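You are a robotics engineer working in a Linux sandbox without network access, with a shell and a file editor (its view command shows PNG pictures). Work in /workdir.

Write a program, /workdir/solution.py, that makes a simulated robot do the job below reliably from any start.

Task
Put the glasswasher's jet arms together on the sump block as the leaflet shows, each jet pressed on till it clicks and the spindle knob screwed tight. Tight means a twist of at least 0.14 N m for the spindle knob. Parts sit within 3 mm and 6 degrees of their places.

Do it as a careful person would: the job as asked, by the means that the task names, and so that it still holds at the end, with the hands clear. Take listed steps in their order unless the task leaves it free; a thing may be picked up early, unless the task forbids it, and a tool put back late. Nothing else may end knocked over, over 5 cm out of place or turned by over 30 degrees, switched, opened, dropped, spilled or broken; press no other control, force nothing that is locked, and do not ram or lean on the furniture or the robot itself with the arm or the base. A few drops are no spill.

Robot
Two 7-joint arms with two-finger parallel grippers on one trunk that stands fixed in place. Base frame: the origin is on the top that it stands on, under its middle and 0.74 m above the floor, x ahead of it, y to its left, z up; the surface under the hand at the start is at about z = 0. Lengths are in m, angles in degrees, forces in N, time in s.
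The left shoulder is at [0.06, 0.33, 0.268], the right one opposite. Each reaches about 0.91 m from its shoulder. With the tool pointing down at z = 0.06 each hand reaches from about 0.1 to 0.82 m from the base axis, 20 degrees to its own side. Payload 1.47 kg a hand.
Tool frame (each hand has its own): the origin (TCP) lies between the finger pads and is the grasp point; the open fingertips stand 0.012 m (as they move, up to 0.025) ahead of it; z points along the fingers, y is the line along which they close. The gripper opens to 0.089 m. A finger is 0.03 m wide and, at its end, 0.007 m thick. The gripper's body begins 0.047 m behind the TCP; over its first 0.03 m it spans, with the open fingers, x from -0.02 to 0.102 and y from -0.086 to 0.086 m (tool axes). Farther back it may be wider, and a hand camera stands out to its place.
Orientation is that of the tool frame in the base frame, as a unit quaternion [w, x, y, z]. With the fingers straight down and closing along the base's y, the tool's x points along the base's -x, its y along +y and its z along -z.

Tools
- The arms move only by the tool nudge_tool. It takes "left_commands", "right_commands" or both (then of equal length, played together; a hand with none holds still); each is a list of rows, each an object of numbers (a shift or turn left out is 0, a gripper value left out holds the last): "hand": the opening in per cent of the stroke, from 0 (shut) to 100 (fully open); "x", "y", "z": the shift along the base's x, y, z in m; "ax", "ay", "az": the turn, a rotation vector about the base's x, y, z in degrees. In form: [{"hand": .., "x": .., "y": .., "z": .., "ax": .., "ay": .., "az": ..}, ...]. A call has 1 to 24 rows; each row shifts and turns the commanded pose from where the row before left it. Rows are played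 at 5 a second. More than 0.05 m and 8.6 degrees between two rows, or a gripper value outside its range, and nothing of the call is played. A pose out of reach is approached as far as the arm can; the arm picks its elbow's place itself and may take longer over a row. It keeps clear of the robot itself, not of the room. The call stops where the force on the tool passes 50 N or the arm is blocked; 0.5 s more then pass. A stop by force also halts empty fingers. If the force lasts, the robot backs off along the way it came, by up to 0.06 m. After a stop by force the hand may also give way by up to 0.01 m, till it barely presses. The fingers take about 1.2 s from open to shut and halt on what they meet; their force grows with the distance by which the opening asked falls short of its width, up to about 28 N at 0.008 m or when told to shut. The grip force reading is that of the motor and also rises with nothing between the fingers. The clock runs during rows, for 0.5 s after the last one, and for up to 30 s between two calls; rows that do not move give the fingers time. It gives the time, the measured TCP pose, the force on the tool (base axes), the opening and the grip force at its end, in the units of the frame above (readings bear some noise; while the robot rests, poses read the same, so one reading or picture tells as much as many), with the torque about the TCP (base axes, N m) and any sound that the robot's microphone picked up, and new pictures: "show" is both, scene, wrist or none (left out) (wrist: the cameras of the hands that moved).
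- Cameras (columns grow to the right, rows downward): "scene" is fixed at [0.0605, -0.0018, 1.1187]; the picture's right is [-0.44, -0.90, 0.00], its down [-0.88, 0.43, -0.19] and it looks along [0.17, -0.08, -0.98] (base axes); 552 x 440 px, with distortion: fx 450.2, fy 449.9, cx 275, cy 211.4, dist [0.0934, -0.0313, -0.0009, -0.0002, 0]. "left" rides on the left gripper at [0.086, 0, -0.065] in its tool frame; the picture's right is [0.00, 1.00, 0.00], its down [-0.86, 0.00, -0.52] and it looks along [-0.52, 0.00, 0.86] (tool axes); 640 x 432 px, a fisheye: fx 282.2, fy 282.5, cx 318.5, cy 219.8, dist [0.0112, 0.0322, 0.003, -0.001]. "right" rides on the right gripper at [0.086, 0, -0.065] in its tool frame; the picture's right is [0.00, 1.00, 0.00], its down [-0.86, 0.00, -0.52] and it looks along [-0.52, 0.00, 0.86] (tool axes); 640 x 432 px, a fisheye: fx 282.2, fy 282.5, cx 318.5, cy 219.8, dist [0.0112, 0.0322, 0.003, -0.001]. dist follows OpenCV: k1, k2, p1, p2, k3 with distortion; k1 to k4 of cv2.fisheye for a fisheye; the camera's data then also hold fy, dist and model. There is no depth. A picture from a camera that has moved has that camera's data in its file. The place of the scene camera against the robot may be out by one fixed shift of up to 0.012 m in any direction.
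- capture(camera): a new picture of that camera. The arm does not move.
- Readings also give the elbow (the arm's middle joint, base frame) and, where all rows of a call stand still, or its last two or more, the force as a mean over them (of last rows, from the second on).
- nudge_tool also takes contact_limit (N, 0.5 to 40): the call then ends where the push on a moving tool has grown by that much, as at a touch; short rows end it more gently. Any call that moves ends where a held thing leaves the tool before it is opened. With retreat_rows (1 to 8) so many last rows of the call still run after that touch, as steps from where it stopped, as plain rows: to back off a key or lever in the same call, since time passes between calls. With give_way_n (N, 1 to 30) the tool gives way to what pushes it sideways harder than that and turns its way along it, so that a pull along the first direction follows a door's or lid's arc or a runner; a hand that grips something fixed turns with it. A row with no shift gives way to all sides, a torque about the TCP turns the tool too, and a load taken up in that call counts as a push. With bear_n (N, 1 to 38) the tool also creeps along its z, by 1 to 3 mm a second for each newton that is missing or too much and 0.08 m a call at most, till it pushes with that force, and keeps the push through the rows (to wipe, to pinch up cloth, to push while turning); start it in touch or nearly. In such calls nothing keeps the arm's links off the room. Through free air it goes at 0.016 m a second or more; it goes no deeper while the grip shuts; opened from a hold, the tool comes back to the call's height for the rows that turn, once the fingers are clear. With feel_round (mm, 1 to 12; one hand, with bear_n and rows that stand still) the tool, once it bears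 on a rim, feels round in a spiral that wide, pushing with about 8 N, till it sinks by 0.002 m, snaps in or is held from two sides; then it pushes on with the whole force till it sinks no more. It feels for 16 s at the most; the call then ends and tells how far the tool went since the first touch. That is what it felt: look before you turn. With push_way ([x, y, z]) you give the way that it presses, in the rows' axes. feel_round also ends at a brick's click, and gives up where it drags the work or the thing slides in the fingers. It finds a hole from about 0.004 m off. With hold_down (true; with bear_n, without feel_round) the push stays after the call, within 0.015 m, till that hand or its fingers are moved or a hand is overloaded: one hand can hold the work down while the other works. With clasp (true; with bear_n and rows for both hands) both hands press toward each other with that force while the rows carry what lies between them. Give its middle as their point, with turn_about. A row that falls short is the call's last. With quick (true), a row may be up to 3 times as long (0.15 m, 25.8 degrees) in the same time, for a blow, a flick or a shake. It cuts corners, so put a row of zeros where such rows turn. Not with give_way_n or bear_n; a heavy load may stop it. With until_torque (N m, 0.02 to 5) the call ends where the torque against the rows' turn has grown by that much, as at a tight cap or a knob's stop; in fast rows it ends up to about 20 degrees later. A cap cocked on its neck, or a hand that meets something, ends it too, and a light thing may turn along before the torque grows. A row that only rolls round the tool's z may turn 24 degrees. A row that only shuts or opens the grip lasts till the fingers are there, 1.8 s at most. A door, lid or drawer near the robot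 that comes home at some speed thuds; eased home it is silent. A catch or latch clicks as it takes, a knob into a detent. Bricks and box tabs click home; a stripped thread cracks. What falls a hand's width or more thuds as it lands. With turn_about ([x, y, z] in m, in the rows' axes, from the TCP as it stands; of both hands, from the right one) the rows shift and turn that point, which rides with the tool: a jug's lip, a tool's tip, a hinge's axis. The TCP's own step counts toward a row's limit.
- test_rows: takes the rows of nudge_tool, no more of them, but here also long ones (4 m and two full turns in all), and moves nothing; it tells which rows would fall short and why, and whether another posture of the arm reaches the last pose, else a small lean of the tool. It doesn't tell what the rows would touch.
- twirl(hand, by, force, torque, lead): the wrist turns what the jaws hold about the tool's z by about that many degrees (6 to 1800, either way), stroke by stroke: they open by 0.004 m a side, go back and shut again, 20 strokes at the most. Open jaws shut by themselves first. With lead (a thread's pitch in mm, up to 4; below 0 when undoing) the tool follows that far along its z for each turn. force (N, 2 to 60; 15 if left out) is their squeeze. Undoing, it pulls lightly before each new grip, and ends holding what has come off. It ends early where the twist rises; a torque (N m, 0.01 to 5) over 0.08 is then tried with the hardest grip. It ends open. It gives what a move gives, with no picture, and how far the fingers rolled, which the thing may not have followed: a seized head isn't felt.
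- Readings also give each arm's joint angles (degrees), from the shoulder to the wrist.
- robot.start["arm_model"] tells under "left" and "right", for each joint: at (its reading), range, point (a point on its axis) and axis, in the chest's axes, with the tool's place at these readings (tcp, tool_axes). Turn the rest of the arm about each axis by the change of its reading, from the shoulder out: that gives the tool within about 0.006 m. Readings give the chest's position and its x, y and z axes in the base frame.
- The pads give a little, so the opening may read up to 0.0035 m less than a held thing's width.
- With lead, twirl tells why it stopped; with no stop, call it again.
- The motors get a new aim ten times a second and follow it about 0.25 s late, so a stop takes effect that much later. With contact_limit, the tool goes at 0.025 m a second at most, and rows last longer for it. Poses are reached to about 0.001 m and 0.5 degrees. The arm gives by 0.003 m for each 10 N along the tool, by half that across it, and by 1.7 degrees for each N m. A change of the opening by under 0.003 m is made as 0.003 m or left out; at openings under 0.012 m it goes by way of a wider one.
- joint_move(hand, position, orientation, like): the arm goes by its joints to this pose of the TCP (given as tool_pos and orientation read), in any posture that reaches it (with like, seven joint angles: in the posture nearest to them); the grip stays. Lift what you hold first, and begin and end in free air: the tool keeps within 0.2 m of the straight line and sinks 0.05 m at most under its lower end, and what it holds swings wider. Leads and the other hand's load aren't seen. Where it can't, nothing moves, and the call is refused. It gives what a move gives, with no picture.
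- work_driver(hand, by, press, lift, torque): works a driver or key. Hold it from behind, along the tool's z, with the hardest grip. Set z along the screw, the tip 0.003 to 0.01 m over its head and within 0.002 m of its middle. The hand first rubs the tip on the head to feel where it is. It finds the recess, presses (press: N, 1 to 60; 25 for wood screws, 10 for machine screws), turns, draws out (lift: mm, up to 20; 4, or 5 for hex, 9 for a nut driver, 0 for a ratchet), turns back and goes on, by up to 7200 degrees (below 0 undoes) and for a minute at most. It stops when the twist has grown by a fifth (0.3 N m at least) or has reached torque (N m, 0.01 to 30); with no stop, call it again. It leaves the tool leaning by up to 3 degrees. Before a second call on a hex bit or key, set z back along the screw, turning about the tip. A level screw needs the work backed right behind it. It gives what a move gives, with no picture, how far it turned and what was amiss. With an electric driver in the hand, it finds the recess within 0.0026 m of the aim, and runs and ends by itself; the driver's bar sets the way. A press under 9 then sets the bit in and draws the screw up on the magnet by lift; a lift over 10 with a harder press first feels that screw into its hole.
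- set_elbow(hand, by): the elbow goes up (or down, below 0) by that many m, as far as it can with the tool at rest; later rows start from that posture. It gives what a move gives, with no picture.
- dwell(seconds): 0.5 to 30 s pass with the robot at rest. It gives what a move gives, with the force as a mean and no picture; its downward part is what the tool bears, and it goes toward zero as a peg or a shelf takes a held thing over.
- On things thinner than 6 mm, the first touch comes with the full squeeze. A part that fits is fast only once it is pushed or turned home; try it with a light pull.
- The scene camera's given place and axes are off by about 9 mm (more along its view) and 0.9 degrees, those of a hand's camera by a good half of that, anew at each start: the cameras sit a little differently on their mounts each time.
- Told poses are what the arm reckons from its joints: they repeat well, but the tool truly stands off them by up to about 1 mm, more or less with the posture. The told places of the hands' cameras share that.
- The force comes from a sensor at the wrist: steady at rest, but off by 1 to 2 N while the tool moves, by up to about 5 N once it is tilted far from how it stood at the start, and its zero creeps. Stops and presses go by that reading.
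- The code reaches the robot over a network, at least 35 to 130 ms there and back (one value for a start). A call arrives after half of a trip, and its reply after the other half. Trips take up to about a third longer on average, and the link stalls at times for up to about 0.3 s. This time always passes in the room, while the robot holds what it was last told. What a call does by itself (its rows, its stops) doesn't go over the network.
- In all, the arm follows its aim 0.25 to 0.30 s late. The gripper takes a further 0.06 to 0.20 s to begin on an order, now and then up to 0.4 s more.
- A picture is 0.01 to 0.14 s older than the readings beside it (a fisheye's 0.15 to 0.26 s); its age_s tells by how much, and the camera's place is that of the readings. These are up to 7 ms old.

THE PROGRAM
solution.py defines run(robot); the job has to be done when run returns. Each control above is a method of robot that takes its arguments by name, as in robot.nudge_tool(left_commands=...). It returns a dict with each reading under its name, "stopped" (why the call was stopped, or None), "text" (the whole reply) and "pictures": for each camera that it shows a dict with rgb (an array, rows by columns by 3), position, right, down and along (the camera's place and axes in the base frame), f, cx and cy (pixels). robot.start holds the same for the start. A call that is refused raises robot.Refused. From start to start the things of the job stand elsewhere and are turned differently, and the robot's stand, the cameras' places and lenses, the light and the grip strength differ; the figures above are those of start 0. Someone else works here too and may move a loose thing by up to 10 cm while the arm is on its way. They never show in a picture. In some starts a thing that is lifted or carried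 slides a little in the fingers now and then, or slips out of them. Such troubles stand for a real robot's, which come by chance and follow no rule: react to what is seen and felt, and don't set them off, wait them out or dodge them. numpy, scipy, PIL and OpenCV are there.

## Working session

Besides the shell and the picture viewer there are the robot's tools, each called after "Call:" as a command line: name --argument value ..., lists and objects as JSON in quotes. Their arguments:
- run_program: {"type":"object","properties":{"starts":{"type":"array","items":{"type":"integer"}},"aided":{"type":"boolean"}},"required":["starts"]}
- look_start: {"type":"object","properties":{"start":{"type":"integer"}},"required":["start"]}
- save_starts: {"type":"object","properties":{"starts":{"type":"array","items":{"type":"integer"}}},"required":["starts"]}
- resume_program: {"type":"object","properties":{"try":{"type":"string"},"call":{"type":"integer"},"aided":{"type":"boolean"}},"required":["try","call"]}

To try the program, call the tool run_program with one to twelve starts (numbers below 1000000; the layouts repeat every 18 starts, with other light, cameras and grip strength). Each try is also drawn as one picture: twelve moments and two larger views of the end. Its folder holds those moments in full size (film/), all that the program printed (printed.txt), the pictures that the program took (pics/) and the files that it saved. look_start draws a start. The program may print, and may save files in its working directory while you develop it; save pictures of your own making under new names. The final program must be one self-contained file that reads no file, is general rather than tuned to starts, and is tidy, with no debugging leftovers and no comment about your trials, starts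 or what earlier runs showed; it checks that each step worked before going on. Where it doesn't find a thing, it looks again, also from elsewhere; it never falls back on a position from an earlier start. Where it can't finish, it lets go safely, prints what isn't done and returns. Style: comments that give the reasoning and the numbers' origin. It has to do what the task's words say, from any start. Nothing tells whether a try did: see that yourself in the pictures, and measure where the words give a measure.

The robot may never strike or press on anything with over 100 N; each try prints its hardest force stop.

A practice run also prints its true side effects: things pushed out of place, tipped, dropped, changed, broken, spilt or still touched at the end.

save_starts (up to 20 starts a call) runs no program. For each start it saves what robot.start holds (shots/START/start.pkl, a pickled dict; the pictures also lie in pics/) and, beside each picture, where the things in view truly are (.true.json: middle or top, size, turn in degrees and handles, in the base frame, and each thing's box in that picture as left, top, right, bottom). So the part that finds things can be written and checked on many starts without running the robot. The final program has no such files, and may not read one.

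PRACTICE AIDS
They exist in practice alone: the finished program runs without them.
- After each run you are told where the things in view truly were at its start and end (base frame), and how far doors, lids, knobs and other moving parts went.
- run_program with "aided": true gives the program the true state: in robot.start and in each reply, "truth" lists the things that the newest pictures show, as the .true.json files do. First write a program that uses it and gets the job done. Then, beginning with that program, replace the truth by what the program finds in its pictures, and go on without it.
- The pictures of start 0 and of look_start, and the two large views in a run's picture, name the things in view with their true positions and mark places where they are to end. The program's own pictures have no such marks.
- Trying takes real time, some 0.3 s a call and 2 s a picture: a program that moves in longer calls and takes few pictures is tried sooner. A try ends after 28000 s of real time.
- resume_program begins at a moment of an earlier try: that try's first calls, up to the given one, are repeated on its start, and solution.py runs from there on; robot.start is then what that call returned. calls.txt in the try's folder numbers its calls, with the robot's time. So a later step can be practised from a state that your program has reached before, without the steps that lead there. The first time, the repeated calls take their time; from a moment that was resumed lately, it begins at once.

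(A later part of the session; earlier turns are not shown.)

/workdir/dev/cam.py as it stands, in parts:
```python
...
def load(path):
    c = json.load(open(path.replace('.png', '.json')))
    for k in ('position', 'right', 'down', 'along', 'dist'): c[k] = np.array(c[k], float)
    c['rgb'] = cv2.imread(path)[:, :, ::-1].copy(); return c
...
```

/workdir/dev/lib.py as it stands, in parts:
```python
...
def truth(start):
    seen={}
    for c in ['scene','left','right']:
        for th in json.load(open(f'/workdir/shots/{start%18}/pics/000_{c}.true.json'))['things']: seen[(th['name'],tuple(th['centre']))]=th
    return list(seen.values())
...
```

View /workdir/view/t.png

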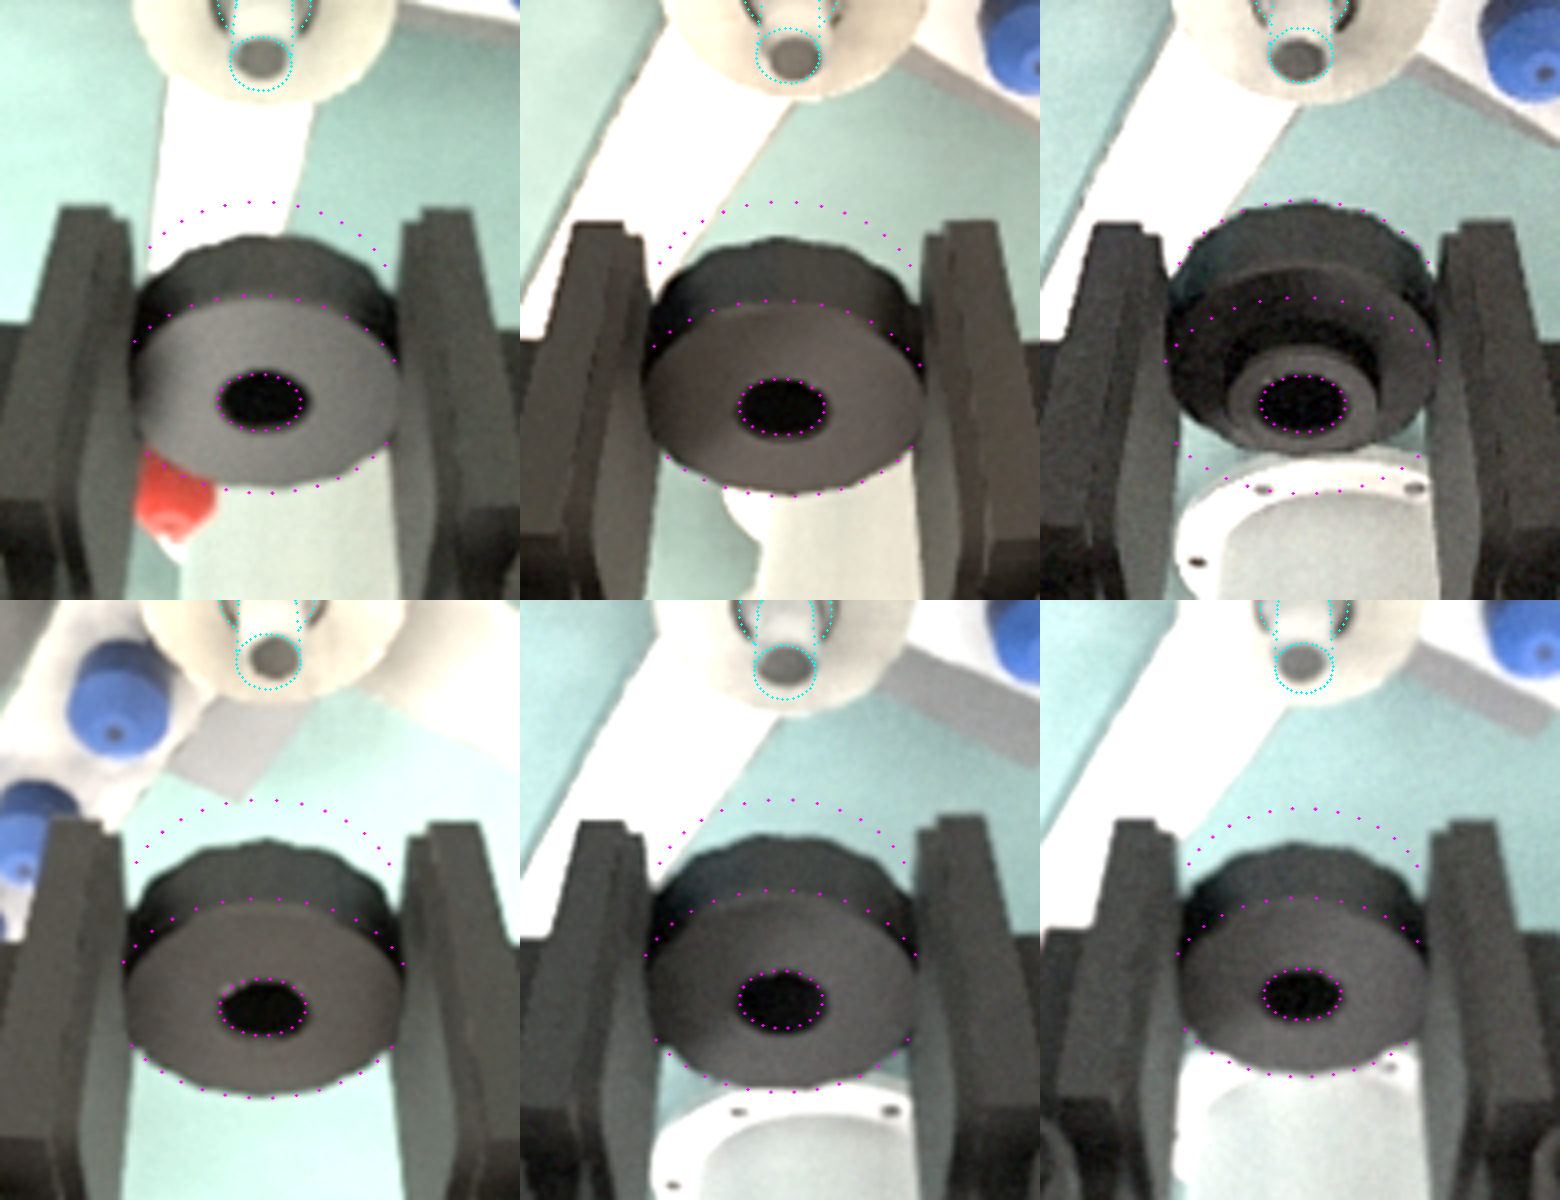

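```bash
cd /workdir; python - <<'EOF'
exec(open('/workdir/dev/lib.py').read())
for s in range(18):
    print(s,[(t['name'],t.get('tilt')) for t in truth(s) if t.get('tilt') and t['name']!='jet arm leaflet'],[t.get('tilt') for t in truth(s) if 'knob' in t['name']],end='; ')
print()
for s in (70,76,69):
    last=None
    for f in sorted(glob.glob(f'/workdir/runs/030_start{s}/snap*'),key=lambda f:int(f.split('_')[-2])):
        t=[t for t in pickle.load(open(f,'rb'))['truth'] or [] if 'knob' in t['name']]
        if t and (k:=(t[0].get('tilt'),tuple(np.round(t[0]['centre'],2))))!=last: print(s,f.split('/')[-1][5:10],t[0].get('tilt'),t[0]['centre'],t[0].get('size')); last=k
EOF
grep -n "knob" runs/030_start70/log.txt | grep -v SURVEY | head -12 | cut -c1-150
```

```text
0 [] [0]; 1 [] [0]; 2 [] [0]; 3 [] [0]; 4 [] [0]; 5 [] [0]; 6 [] [0]; 7 [] [0]; 8 [] [0]; 9 [] [0]; 10 [] [0]; 11 [] [0]; 12 [] [0]; 13 [] [0]; 14 [] [0]; 15 [] [0]; 16 [] [0]; 17 [] [0]; 
70 005_l 0 [0.341, -0.504, 0.008] [0.029, 0.029, 0.015]
70 532_r 180 [0.141, -0.55, 0.008] [0.029, 0.029, 0.015]
70 821_r 180 [0.308, -0.177, 0.183] [0.029, 0.029, 0.015]
70 835_l 180 [0.325, -0.167, 0.149] [0.029, 0.029, 0.015]
76 005_l 0 [0.162, -0.26, 0.008] [0.029, 0.029, 0.015]
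76 150_r 0 [0.54, 0.238, 0.008] [0.029, 0.029, 0.015]
76 725_l 0 [0.316, -0.199, 0.183] [0.029, 0.029, 0.015]
76 738_l 90 [0.491, 0.063, 0.015] [0.029, 0.029, 0.015]
76 978_r 90 [0.154, -0.058, 0.015] [0.029, 0.029, 0.015]
76 989_r 90 [0.307, -0.227, 0.19] [0.029, 0.029, 0.015]
69 005_l 0 [0.293, -0.532, 0.008] [0.029, 0.029, 0.015]
69 735_r 0 [0.258, -0.177, 0.184] [0.029, 0.029, 0.015]
69 746_l 0 [0.275, -0.167, 0.149] [0.029, 0.029, 0.015]
988:STEP 15 spindle knob 0
993:PICK spindle knob right [ 0.142 -0.548  0.   ] tilt 0 yaw -250 lean -0
997:FIT find_again spindle knob d[-0.6 -2.7  0. ] r[0. 0. 0.] at [ 141.3 -550.7    0. ] yaw 0.0 worth 0.66 
998:FIT find_again spindle knob d[-0.2 -1.1  0. ] r[0. 0. 0.] at [ 142.6 -553.9   -0. ] yaw 0.0 worth 0.53 
999:FIT find_again spindle knob d[ 0.7 -0.1  0. ] r[0. 0. 0.] at [ 145.4 -564.5   14.6] yaw -264.0 worth 0.38 
1009:FIT check_load spindle knob d[-0.2  0.1  0. ] r[0. 0. 0.] at [ 308.4 -177.2  175.9] yaw -150.2 worth 0.48 
1010:FIT rival spindle knob d[ 0.5 -0.1 -0.8] r[0. 0. 0.] at [ 307.7 -177.4  175.1] yaw -150.2 worth 0.55 
1026:Trouble: the knob does not get tight.
1106:STEP 15 spindle knob 0
1107:Trouble: no spindle knob is to be seen.
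1187:STEP 15 spindle knob 0
1188:Trouble: no spindle knob is to be seen.
```

```bash
cd /workdir && ls src dev && wc -l src/* && cat src/a_*.py src/b_*.py src/c_*.py src/d_*.py
```

```text
dev:
_blob.py
_stop.py
ba.pkl
ba.py
base.py
blob.py
build.sh
cam.py
drops.py
e1.py
e2.py
e3.py
e4.py
ed.py
fing.py
hovers.py
kin.py
lg.sh
lib.py
loads.py
met.py
met2.py
met3.py
mounts.pkl
presses.py
replay.py
seg.sh
slides.py
st.py
t.py
t_again.py
t_black.py
t_black2.py
t_dry.py
t_nip.py
t_plan.py
t_seated.py
t_slide.py
t_survey.py
t_sv.py
tr.sh
wrap.py
wrap2.py
x1.py
x2.py
x3.py
x4.py
x5.py
x6.py
x7.py
x8.py
x9.py

src:
a_geometry.py
b_kit.py
c_gripper.py
d_view.py
e_shapes.py
f_find.py
g_hand.py
h_room.py
i_scene.py
j_job.py
   65 src/a_geometry.py
  141 src/b_kit.py
   46 src/c_gripper.py
  219 src/d_view.py
  144 src/e_shapes.py
  252 src/f_find.py
  191 src/g_hand.py
  198 src/h_room.py
  244 src/i_scene.py
  471 src/j_job.py
 1971 total
import copy
import math
from dataclasses import dataclass
from itertools import chain, product

import cv2
import numpy as np
from scipy.optimize import least_squares
from scipy.spatial.transform import Rotation


# ---------------------------------------------------------------------------------- geometry

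UP = np.array([0.0, 0.0, 1.0])


def vec(*parts):
    return np.hstack(parts).astype(float)


def unit(v):
    return v / np.maximum(np.linalg.norm(v, axis=-1, keepdims=True), 1e-12)


def turn(axis, degrees):
    return Rotation.from_euler(axis, degrees, degrees=True).as_matrix()


def wrap(degrees, period=360.0):
    return (degrees + period / 2) % period - period / 2


def heading(degrees):
    return vec(math.cos(math.radians(degrees)), math.sin(math.radians(degrees)), 0)


def bearing(v):
    return math.degrees(math.atan2(v[1], v[0]))


def apart(a, b):
    """Distance between two places as seen from above."""
    return math.hypot(a[0] - b[0], a[1] - b[1])


def pointing_down(yaw, lean=0.0):
    """Tool axes with the fingers down and the hand camera looking toward `yaw`.

    A lean swings the fingertips toward `yaw`, about the line along which they close.
    """
    return turn("z", yaw) @ turn("y", -lean) @ np.diag([-1.0, 1.0, -1.0])


def yaw_of(rot):
    return bearing(rot[:, 1]) - 90.0


def lean_of(rot):
    return math.degrees(math.atan2(-rot[2, 0], -rot[2, 2]))


class Trouble(Exception):
    """A step went wrong in a way that its caller has to deal with."""


# ----------------------------------------------------------------------------------- the kit
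# Sizes were measured in calibrated hand-camera pictures. A part's place is the middle of its foot.

@dataclass(frozen=True)
class Round:
    """A turned part."""
    name: str
    count: int
    colour: str
    profile: tuple      # (radius, height) in mm, from the foot up
    bore: float         # radius of the hole in its top
    grip: float         # height of the fingertips over its foot when it is held
    tilts: tuple = (90,)    # how else it can come to rest after a fall

    @property
    def radius(self):
        return max(radius for radius, _ in self.profile) / 1000

    @property
    def height(self):
        return self.profile[-1][1] / 1000


@dataclass(frozen=True)
class JetArm:
    """A tapered bar with a round hub, nipples on top and a coloured cap on each end."""
    name: str
    count: int
    colour: str
    radius: float       # of the hub
    height: float
    reach: float        # from the hub's middle to the cap
    half_widths: tuple  # at the hub and at the cap
    nipples: tuple      # their distances from the hub's middle, on either side
    nipple_radius: float
    play: float         # the degrees by which it can rock on the spindle
    grip: float
    bore: float = 0.0065

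    def width_at(self, x):
        return 2 * np.interp(x, (self.radius, self.reach), self.half_widths)


PIPE = Round("overflow pipe", 1, "black", ((11.9, 0.7), (11.9, 51.7)), 0.0088, 0.033)
FILTER = Round("filter", 1, "yellow", ((22.4, 0.7), (22.4, 38), (24.8, 38), (24.8, 49.5)), 0.0195, 0.032,
               (86, 180))
RING = Round("slip ring", 2, "white", ((17, 0.3), (17, 8.6)), 0.0065, 0.001)
SPACER = Round("spacer", 1, "green", ((12.9, 0.3), (12.9, 21.5)), 0.0064, 0.004)
KNOB = Round("spindle knob", 1, "black", ((14.6, 0.4), (14.6, 15)), 0.0042, 0.002)
BLUE_JET = Round("blue jet", 6, "blue", ((8.85, 0.4), (8.85, 11.6), (4, 17.1)), 0.0014, 0.002,
                 (90, 133, 180))
RED_JET = Round("red jet", 2, "red", ((7.75, 0.3), (7.75, 10.5), (4, 17.1)), 0.0014, 0.002,
                (90, 122, 180))
WASH_ARM = JetArm("wash arm", 1, "blue", 0.0219, 0.0198, 0.134, (0.0175, 0.0131),
                  (0.048, 0.084, 0.120), 0.0039, 3.8, 0.003)
RINSE_ARM = JetArm("rinse arm", 1, "red", 0.0159, 0.0138, 0.113, (0.0116, 0.0081),
                   (0.100,), 0.0029, 7.3, 0.002)
ROUND_KINDS = (FILTER, BLUE_JET, RED_JET, SPACER, RING, PIPE, KNOB)

NIPPLE_HEIGHT = 0.0061
CAP_LENGTH = 0.007

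# The sump block: its origin is on the bench under the spindle, its x points to the filter's well.
BLOCK_HALF = (0.105, 0.055)
BLOCK_TOP = 0.031
WELL_FLOOR = 0.008
WELLS = {PIPE: (-0.068, 0.0127), FILTER: (0.068, 0.0235)}     # place along x, radius
BOSS_TOP = 0.066
SHOULDER_TOP = 0.140    # where the 12 mm spindle ends and its 8 mm thread begins
SPINDLE_TOP = 0.156
SPINDLE = Round("spindle", 1, "grey", ((6, 0), (6, 156)), 0, 0)
SPINDLE_PROFILE = ((21.4, 31), (19.1, 66), (6, 66), (6, 140), (3.6, 140), (3.6, 156))

# The leaflet leans back from its front foot.
LEAFLET_WIDTH, LEAFLET_DEPTH, LEAFLET_HEIGHT = 0.42, 0.193, 0.265


@dataclass(eq=False)
class Thing:
    """Something at a known place, with its axes in the base frame."""
    kind: object
    pos: np.ndarray
    rot: np.ndarray

    @property
    def yaw(self):
        """The way its x points; for a part that has fallen over, the way its top points."""
        return yaw_of(self.rot)

    @property
    def tilt(self):
        return math.degrees(math.acos(np.clip(self.rot[2, 2], -1, 1)))

    @property
    def middle(self):
        return self.carry(self.kind.height / 2 * UP)

    @property
    def fallen(self):
        return self.tilt > 45

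    def carry(self, points):
        """From its own frame into the base frame."""
        return self.pos + points @ self.rot.T

    def local(self, points):
        return (points - self.pos) @ self.rot

    def seen_from(self, pos, rot):
        """The same thing in the frame that has this place and these axes."""
        return Thing(self.kind, (self.pos - pos) @ rot, rot.T @ self.rot)

    def bounds(self):
        """The corners of the box round it, in its own frame."""
        kind = self.kind
        if isinstance(kind, Round):
            corner = vec(kind.radius, kind.radius, kind.height)
        elif isinstance(kind, JetArm):
            corner = vec(kind.reach + CAP_LENGTH, kind.half_widths[0], kind.height)
        else:
            corner = vec(BLOCK_HALF, BLOCK_TOP)
        return corner * (-1, -1, 0), corner


def standing(kind, pos, yaw=0.0):
    return Thing(kind, np.array(pos, float), turn("z", yaw))


def resting(kind, pos, yaw, tilt):
    """A part at rest on the bench with its foot over `pos`, so far tilted toward `yaw`."""
    sine, cosine = math.sin(math.radians(tilt)), math.cos(math.radians(tilt))
    foot = max(radius * sine - z * cosine for radius, z in kind.profile) / 1000 if tilt else 0
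    return Thing(kind, vec(pos[:2], foot), turn("z", yaw) @ turn("y", tilt))


def settled(part):
    """How a part comes to rest when it is let go just over the bench."""
    tilts = (0, *part.kind.tilts) if isinstance(part.kind, Round) else (0,)
    return resting(part.kind, part.pos, part.yaw, min(tilts, key=lambda tilt: abs(tilt - part.tilt)))


# ----------------------------------------------------------------------------------- gripper

STROKE = 0.089


def tip_lead(width):
    """How far the fingertips stand ahead of the TCP.

    Each finger swings on a 55 mm link, which gives the data sheet's 12 mm open and 25 mm at most.
    """
    return math.sqrt(0.055 ** 2 - (width / 2 - 0.009) ** 2) - 0.0297


def gripper_boxes(width):
    """The hand as boxes in the tool frame, each reaching from its front face z back to the wrist.

    Rows are x from, x to, y from, y to, z; sizes as one hand's camera shows the other hand.
    """
    half, tip = width / 2, tip_lead(width)
    finger = [(-0.0165, 0.0165, half, half + 0.007, tip),
              (-0.0165, 0.0165, half, half + 0.014, tip - 0.011),
              (-0.016, 0.016, half, half + 0.028, tip - 0.036),
              (-0.012, 0.012, half, half + 0.042, tip - 0.050),
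              (-0.012, 0.012, half, min(half + 0.054, 0.089), tip - 0.060)]
    mirrored = [(x0, x1, -y1, -y0, z) for x0, x1, y0, y1, z in finger]
    body = [(-0.028, 0.028, -0.056, 0.056, -0.046),
            (-0.039, 0.039, -0.056, 0.056, -0.085),
            (0.0, 0.108, -0.017, 0.017, -0.060),       # the camera on its stalk
            (-0.059, 0.0, -0.022, 0.022, -0.078),      # the small box opposite the camera
            (-0.048, 0.048, -0.048, 0.048, -0.15)]     # the wrist
    return np.array(finger + mirrored + body)


def finger_outline(width):
    """Straight stretches of the fingers' outline against the bench, in the tool frame."""
    stretches = [((-10.0, 0.04, -1.69), (11.0, 0.04, -1.69), 12),       # pad's front edge
                 ((-14.17, 0.04, -5.0), (-14.17, 0.04, -26.0), 12),     # pad's far edge
                 ((16.34, 6.86, -3.0), (16.34, 6.86, -13.0), 8),        # finger's near edge
                 ((16.21, 3.8, -2.85), (16.21, 5.8, -2.85), 3)]         # fingertip
    if width < 0.06:
        stretches.append(((8.31, 13.81, -15.0), (8.31, 13.81, -28.0), 8))  # rib on its back
    tip = vec(0, width / 2, tip_lead(width))
    return join(*(line((tip + np.array(a) / 1000) * side, (tip + np.array(b) / 1000) * side, count)
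                  for a, b, count in stretches for side in (vec(1, 1, 1), vec(1, -1, 1))))


# ---------------------------------------------------------------------------------- pictures

# The hand camera's nominal place and axes (right, down, along) in the tool frame.
CAMERA_PLACE = np.array([0.086, 0.0, -0.065])
CAMERA_AXES = Rotation.from_euler("zy", [90, -31.12], degrees=True).as_matrix()


class View:
    """A hand camera's picture with the pose of the tool that took it."""

    def __init__(self, picture, tool_pos, tool_rot, width, mount):
        self.lens = {key: picture[key] for key in ("f", "fy", "cx", "cy", "dist")}
        self.rgb = cv2.GaussianBlur(picture["rgb"].astype(np.float32), (0, 0), 0.6)
        self.tool_pos, self.tool_rot, self.width = tool_pos, tool_rot, width
        self.screens = []       # things that hide what is behind them
        self.colours = self.unhidden = None
        self.set_mount(mount)

    def set_mount(self, mount):
        """`mount` is the camera's shift (m) and turn (rad) off its nominal place, in its axes."""
        self.pos = self.from_tool(CAMERA_PLACE + CAMERA_AXES @ mount[:3])
        self.rot = self.tool_rot @ CAMERA_AXES @ Rotation.from_rotvec(mount[3:6]).as_matrix()

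    def from_tool(self, points):
        return self.tool_pos + points @ self.tool_rot.T

    def past(self, screens):
        """The same picture, for looking at what is not behind these things."""
        view = copy.copy(self)
        view.screens, view.unhidden = screens, None
        return view

    def project(self, points):
        """Pixels of base-frame points, by OpenCV's fisheye model."""
        x, y, z = np.moveaxis((points - self.pos) @ self.rot, -1, 0)
        radius = np.maximum(np.hypot(x, y), 1e-9)
        angle = np.minimum(np.arctan2(radius, z), 1.6)
        scale = angle * np.polyval([*self.lens["dist"][::-1], 1.0], angle * angle) / radius
        return np.stack([self.lens["cx"] + self.lens["f"] * x * scale,
                         self.lens["cy"] + self.lens["fy"] * y * scale], -1)

    def ray(self, pixels):
        """The directions in the base frame in which pixels look."""
        offset = (pixels - (self.lens["cx"], self.lens["cy"])) / (self.lens["f"], self.lens["fy"])
        bent = angle = np.linalg.norm(offset, axis=-1, keepdims=True)
        for _ in range(8):
            angle = bent / np.polyval([*self.lens["dist"][::-1], 1.0], angle * angle)
        return np.concatenate([unit(offset) * np.sin(angle), np.cos(angle)], -1) @ self.rot.T

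    def in_frame(self, pixels):
        """Within the picture and its image circle, whose rim is black from about 325 px on."""
        rows, columns = self.rgb.shape[:2]
        u, v = pixels[..., 0], pixels[..., 1]
        return ((u > 3) & (u < columns - 4) & (v > 3) & (v < rows - 4)
                & (np.hypot(u - self.lens["cx"], v - self.lens["cy"]) < 315))

    def hidden(self, points, margin=0.001):
        """Which points lie behind the hand's own fingers or body, or behind a screen."""
        tool = Thing("hand", self.tool_pos, self.tool_rot)
        boxes = [(tool, vec(x0, y0, -0.15), vec(x1, y1, z))
                 for x0, x1, y0, y1, z in gripper_boxes(self.width)[:11]]
        behind = np.zeros(points.shape[:-1], bool)
        for frame, low, high in boxes + [(thing, *thing.bounds()) for thing in self.screens]:
            eye = frame.local(self.pos)
            way = frame.local(points) - eye
            way = np.where(np.abs(way) < 1e-9, 1e-9, way)
            first, second = (low - margin - eye) / way, (high + margin - eye) / way
            enter, leave = np.minimum(first, second).max(-1), np.maximum(first, second).min(-1)
            behind |= (enter < leave) & (enter < 1) & (leave > 0)
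        return behind

    def sees(self, points):
        return self.in_frame(self.project(points)) & ~self.hidden(points)

    def open_pixels(self):
        """1 where the picture shows the room, 0 where it shows the hand, a screen or nothing."""
        if self.unhidden is None:
            rows, columns = self.rgb.shape[:2]
            pixels = np.dstack(np.meshgrid(np.arange(1.5, columns, 4), np.arange(1.5, rows, 4)))
            free = self.in_frame(pixels) & ~self.hidden(self.pos + self.ray(pixels), 0.002)
            self.unhidden = cv2.resize(free.astype(np.float32), (columns, rows))
        return self.unhidden

    def sample(self, pixels, image=None, how=cv2.INTER_LINEAR):
        image = self.rgb if image is None else image
        rows = pixels.reshape(-1, pixels.shape[-2], 2).astype(np.float32)
        values = cv2.remap(image, rows, None, how, borderMode=cv2.BORDER_REPLICATE)
        return values.reshape(pixels.shape[:-1] + image.shape[2:])


# Edges of a model are arrays of shape (n, 2, 3): a point on an edge and a second one 0.1 mm
# further along it, so that moving or projecting the array takes the edge's direction along.

def join(*edges):
    return np.concatenate(edges)


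def line(start, end, count):
    points = np.linspace(start, end, count)
    return np.stack([points, points + 1e-4 * unit(np.subtract(end, start))], 1)


def arc(radius, z, start=0.0, span=360.0, count=36):
    angles = np.radians(start + span * (np.arange(count) + 0.5) / count)
    angles = np.stack([angles, angles + 1e-4 / radius], 1)
    return np.stack([radius * np.cos(angles), radius * np.sin(angles), np.full_like(angles, z)], -1)


def across(view, edges):
    """Where edges lie in the picture, and the direction across them."""
    pixels = view.project(edges)
    along = unit(pixels[..., 1, :] - pixels[..., 0, :])
    return pixels[..., 0, :], np.stack([along[..., 1], -along[..., 0]], -1)


def edge_contrast(view, edges):
    """Relative change of colour over 2 px across each edge; edges may have leading axes."""
    pixels, normals = across(view, edges)
    a, b = view.sample(pixels + normals), view.sample(pixels - normals)
    return np.linalg.norm(a - b, axis=-1) / (np.linalg.norm(a + b, axis=-1) / 2 + 20)


def nearest_edges(view, edges, reach):
    """Looks up to `reach` px across each model edge for the picture's edge, to a fraction of a px.

    Gives the pixels, the normals and which of them showed an edge at all.
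    """
    pixels, normals = across(view, edges)
    steps = np.arange(-reach - 0.75, reach + 0.8, 0.25)
    colours = view.sample(pixels[:, None] + steps[:, None] * normals[:, None], how=cv2.INTER_CUBIC)
    slope = np.linalg.norm(colours[:, 4:] - colours[:, :-4], axis=-1)
    left, middle, right = slope[:, :-2], slope[:, 1:-1], slope[:, 2:]
    steps = steps[3:-3]
    peaks = middle * ((middle >= left) & (middle > right)) / (1 + (steps / reach) ** 2)
    pick = np.arange(len(edges)), peaks.argmax(1)
    bend = np.minimum(left[pick] - 2 * middle[pick] + right[pick], -1e-6)
    offset = steps[pick[1]] + 0.25 * np.clip((left[pick] - right[pick]) / (2 * bend), -1, 1)
    # Grain alone makes slopes of up to about 3 grey levels a pixel.
    return pixels + offset[:, None] * normals, normals, peaks[pick] > 3.5


def best_guess(views, model, guesses):
    """Of the guessed parameters, those whose edges show the most contrast."""
    scores = np.zeros(len(guesses))
    for view in views:
        edges = np.array([model(view, guess) for guess in guesses])
        pixels = view.project(edges[..., 0, :])
        # The cap and the root keep a few glaring edges from outvoting many faint ones.
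        contrast = np.sqrt(np.minimum(edge_contrast(view, edges), 0.25))
        shown = view.sample(pixels, view.open_pixels()) > 0.9
        if shown.any():
            scores += np.where(shown, contrast, contrast[shown].mean()).sum(1)
    return np.array(guesses[scores.argmax()], float)


def fit_edges(views, model, start, spread, reaches=(3.0, 1.5, 1.0), occluded=True):
    """Adjusts the parameters of `model(view, parameters)` till its edges lie on the pictures'.

    `spread` tells how far each parameter may be expected to lie from `start`. Gives the
    parameters, how many edges were found within 0.7 px, and how many were in sight.
    """
    start, spread = np.array(start, float), np.array(spread, float)
    values = start.copy()
    for reach in reaches:
        matches, shown_count = [], 0
        for view in views:
            edges = model(view, values)
            shown = view.sees(edges[:, 0]) if occluded else np.ones(len(edges), bool)
            pixels, normals, found = nearest_edges(view, edges, reach)
            keep = shown & found
            matches.append((view, keep, pixels[keep], normals[keep]))
            shown_count += shown.sum()
        if sum(keep.sum() for _, keep, _, _ in matches) < 2 * len(values) + 4:
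            return values, 0, shown_count

        def misses(trial):
            points = [model(view, trial)[keep, 0] for view, keep, _, _ in matches]
            return np.concatenate([((view.project(at) - pixels) * normals).sum(1) for at, (
                view, _, pixels, normals) in zip(points, matches)])

        def cost(steps):
            # A good edge is found to about 0.2 px, which sets the weight of the expectation.
            return np.r_[misses(start + steps * spread), 0.2 * steps / np.hypot(1, steps / 3) ** 0.5]

        steps = least_squares(cost, (values - start) / spread, loss="cauchy", f_scale=0.25 * reach,
                              max_nfev=12).x
        values = start + steps * spread
    return values, (np.abs(misses(values)) < 0.7).sum(), shown_count


def calibrate(views):
    """Finds how a hand camera really sits on its mount, from the fingers in its pictures.

    The fingers are the one thing whose place in the tool frame is known exactly, and they stand
    just where the camera has to be right. Pictures at several openings fix all six freedoms.
    """
    # The mount may be out by 2 cm, so first try shifts on a grid of 1.5 x 1.5 x 3 mm.
    shifts = np.mgrid[-0.018:0.0181:0.0015, -0.018:0.0181:0.0015, -0.024:0.0241:0.003]
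    shifts = shifts.reshape(3, -1).T
    scores = np.zeros(len(shifts))
    for view in views:
        view.set_mount(np.zeros(6))
        edges = view.from_tool(finger_outline(view.width)[::2])
        pixels, normals = across(view, edges[None] - (shifts @ view.rot.T)[:, None, None])
        grey = cv2.GaussianBlur(np.log(view.rgb.mean(2) + 10), (0, 0), 1.5)
        a, b = view.sample(pixels + 3 * normals, grey), view.sample(pixels - 3 * normals, grey)
        # Fingers are black: an edge counts the more, the darker its dark side is.
        dark = np.minimum(a, b) < np.percentile(grey[grey > math.log(14)], 25)
        scores += (np.minimum(np.abs(a - b), 0.6) * dark).sum(1)

    def model(view, mount):
        view.set_mount(mount)
        return view.from_tool(finger_outline(view.width))

    # The camera's axes are good to about 0.4 degrees (0.007 rad).
    return fit_edges(views, model, vec(shifts[scores.argmax()], 0, 0, 0),
                     [0.003] * 3 + [0.007] * 3, reaches=(5.0, 3.0, 1.5, 1.0), occluded=False)[0]
```

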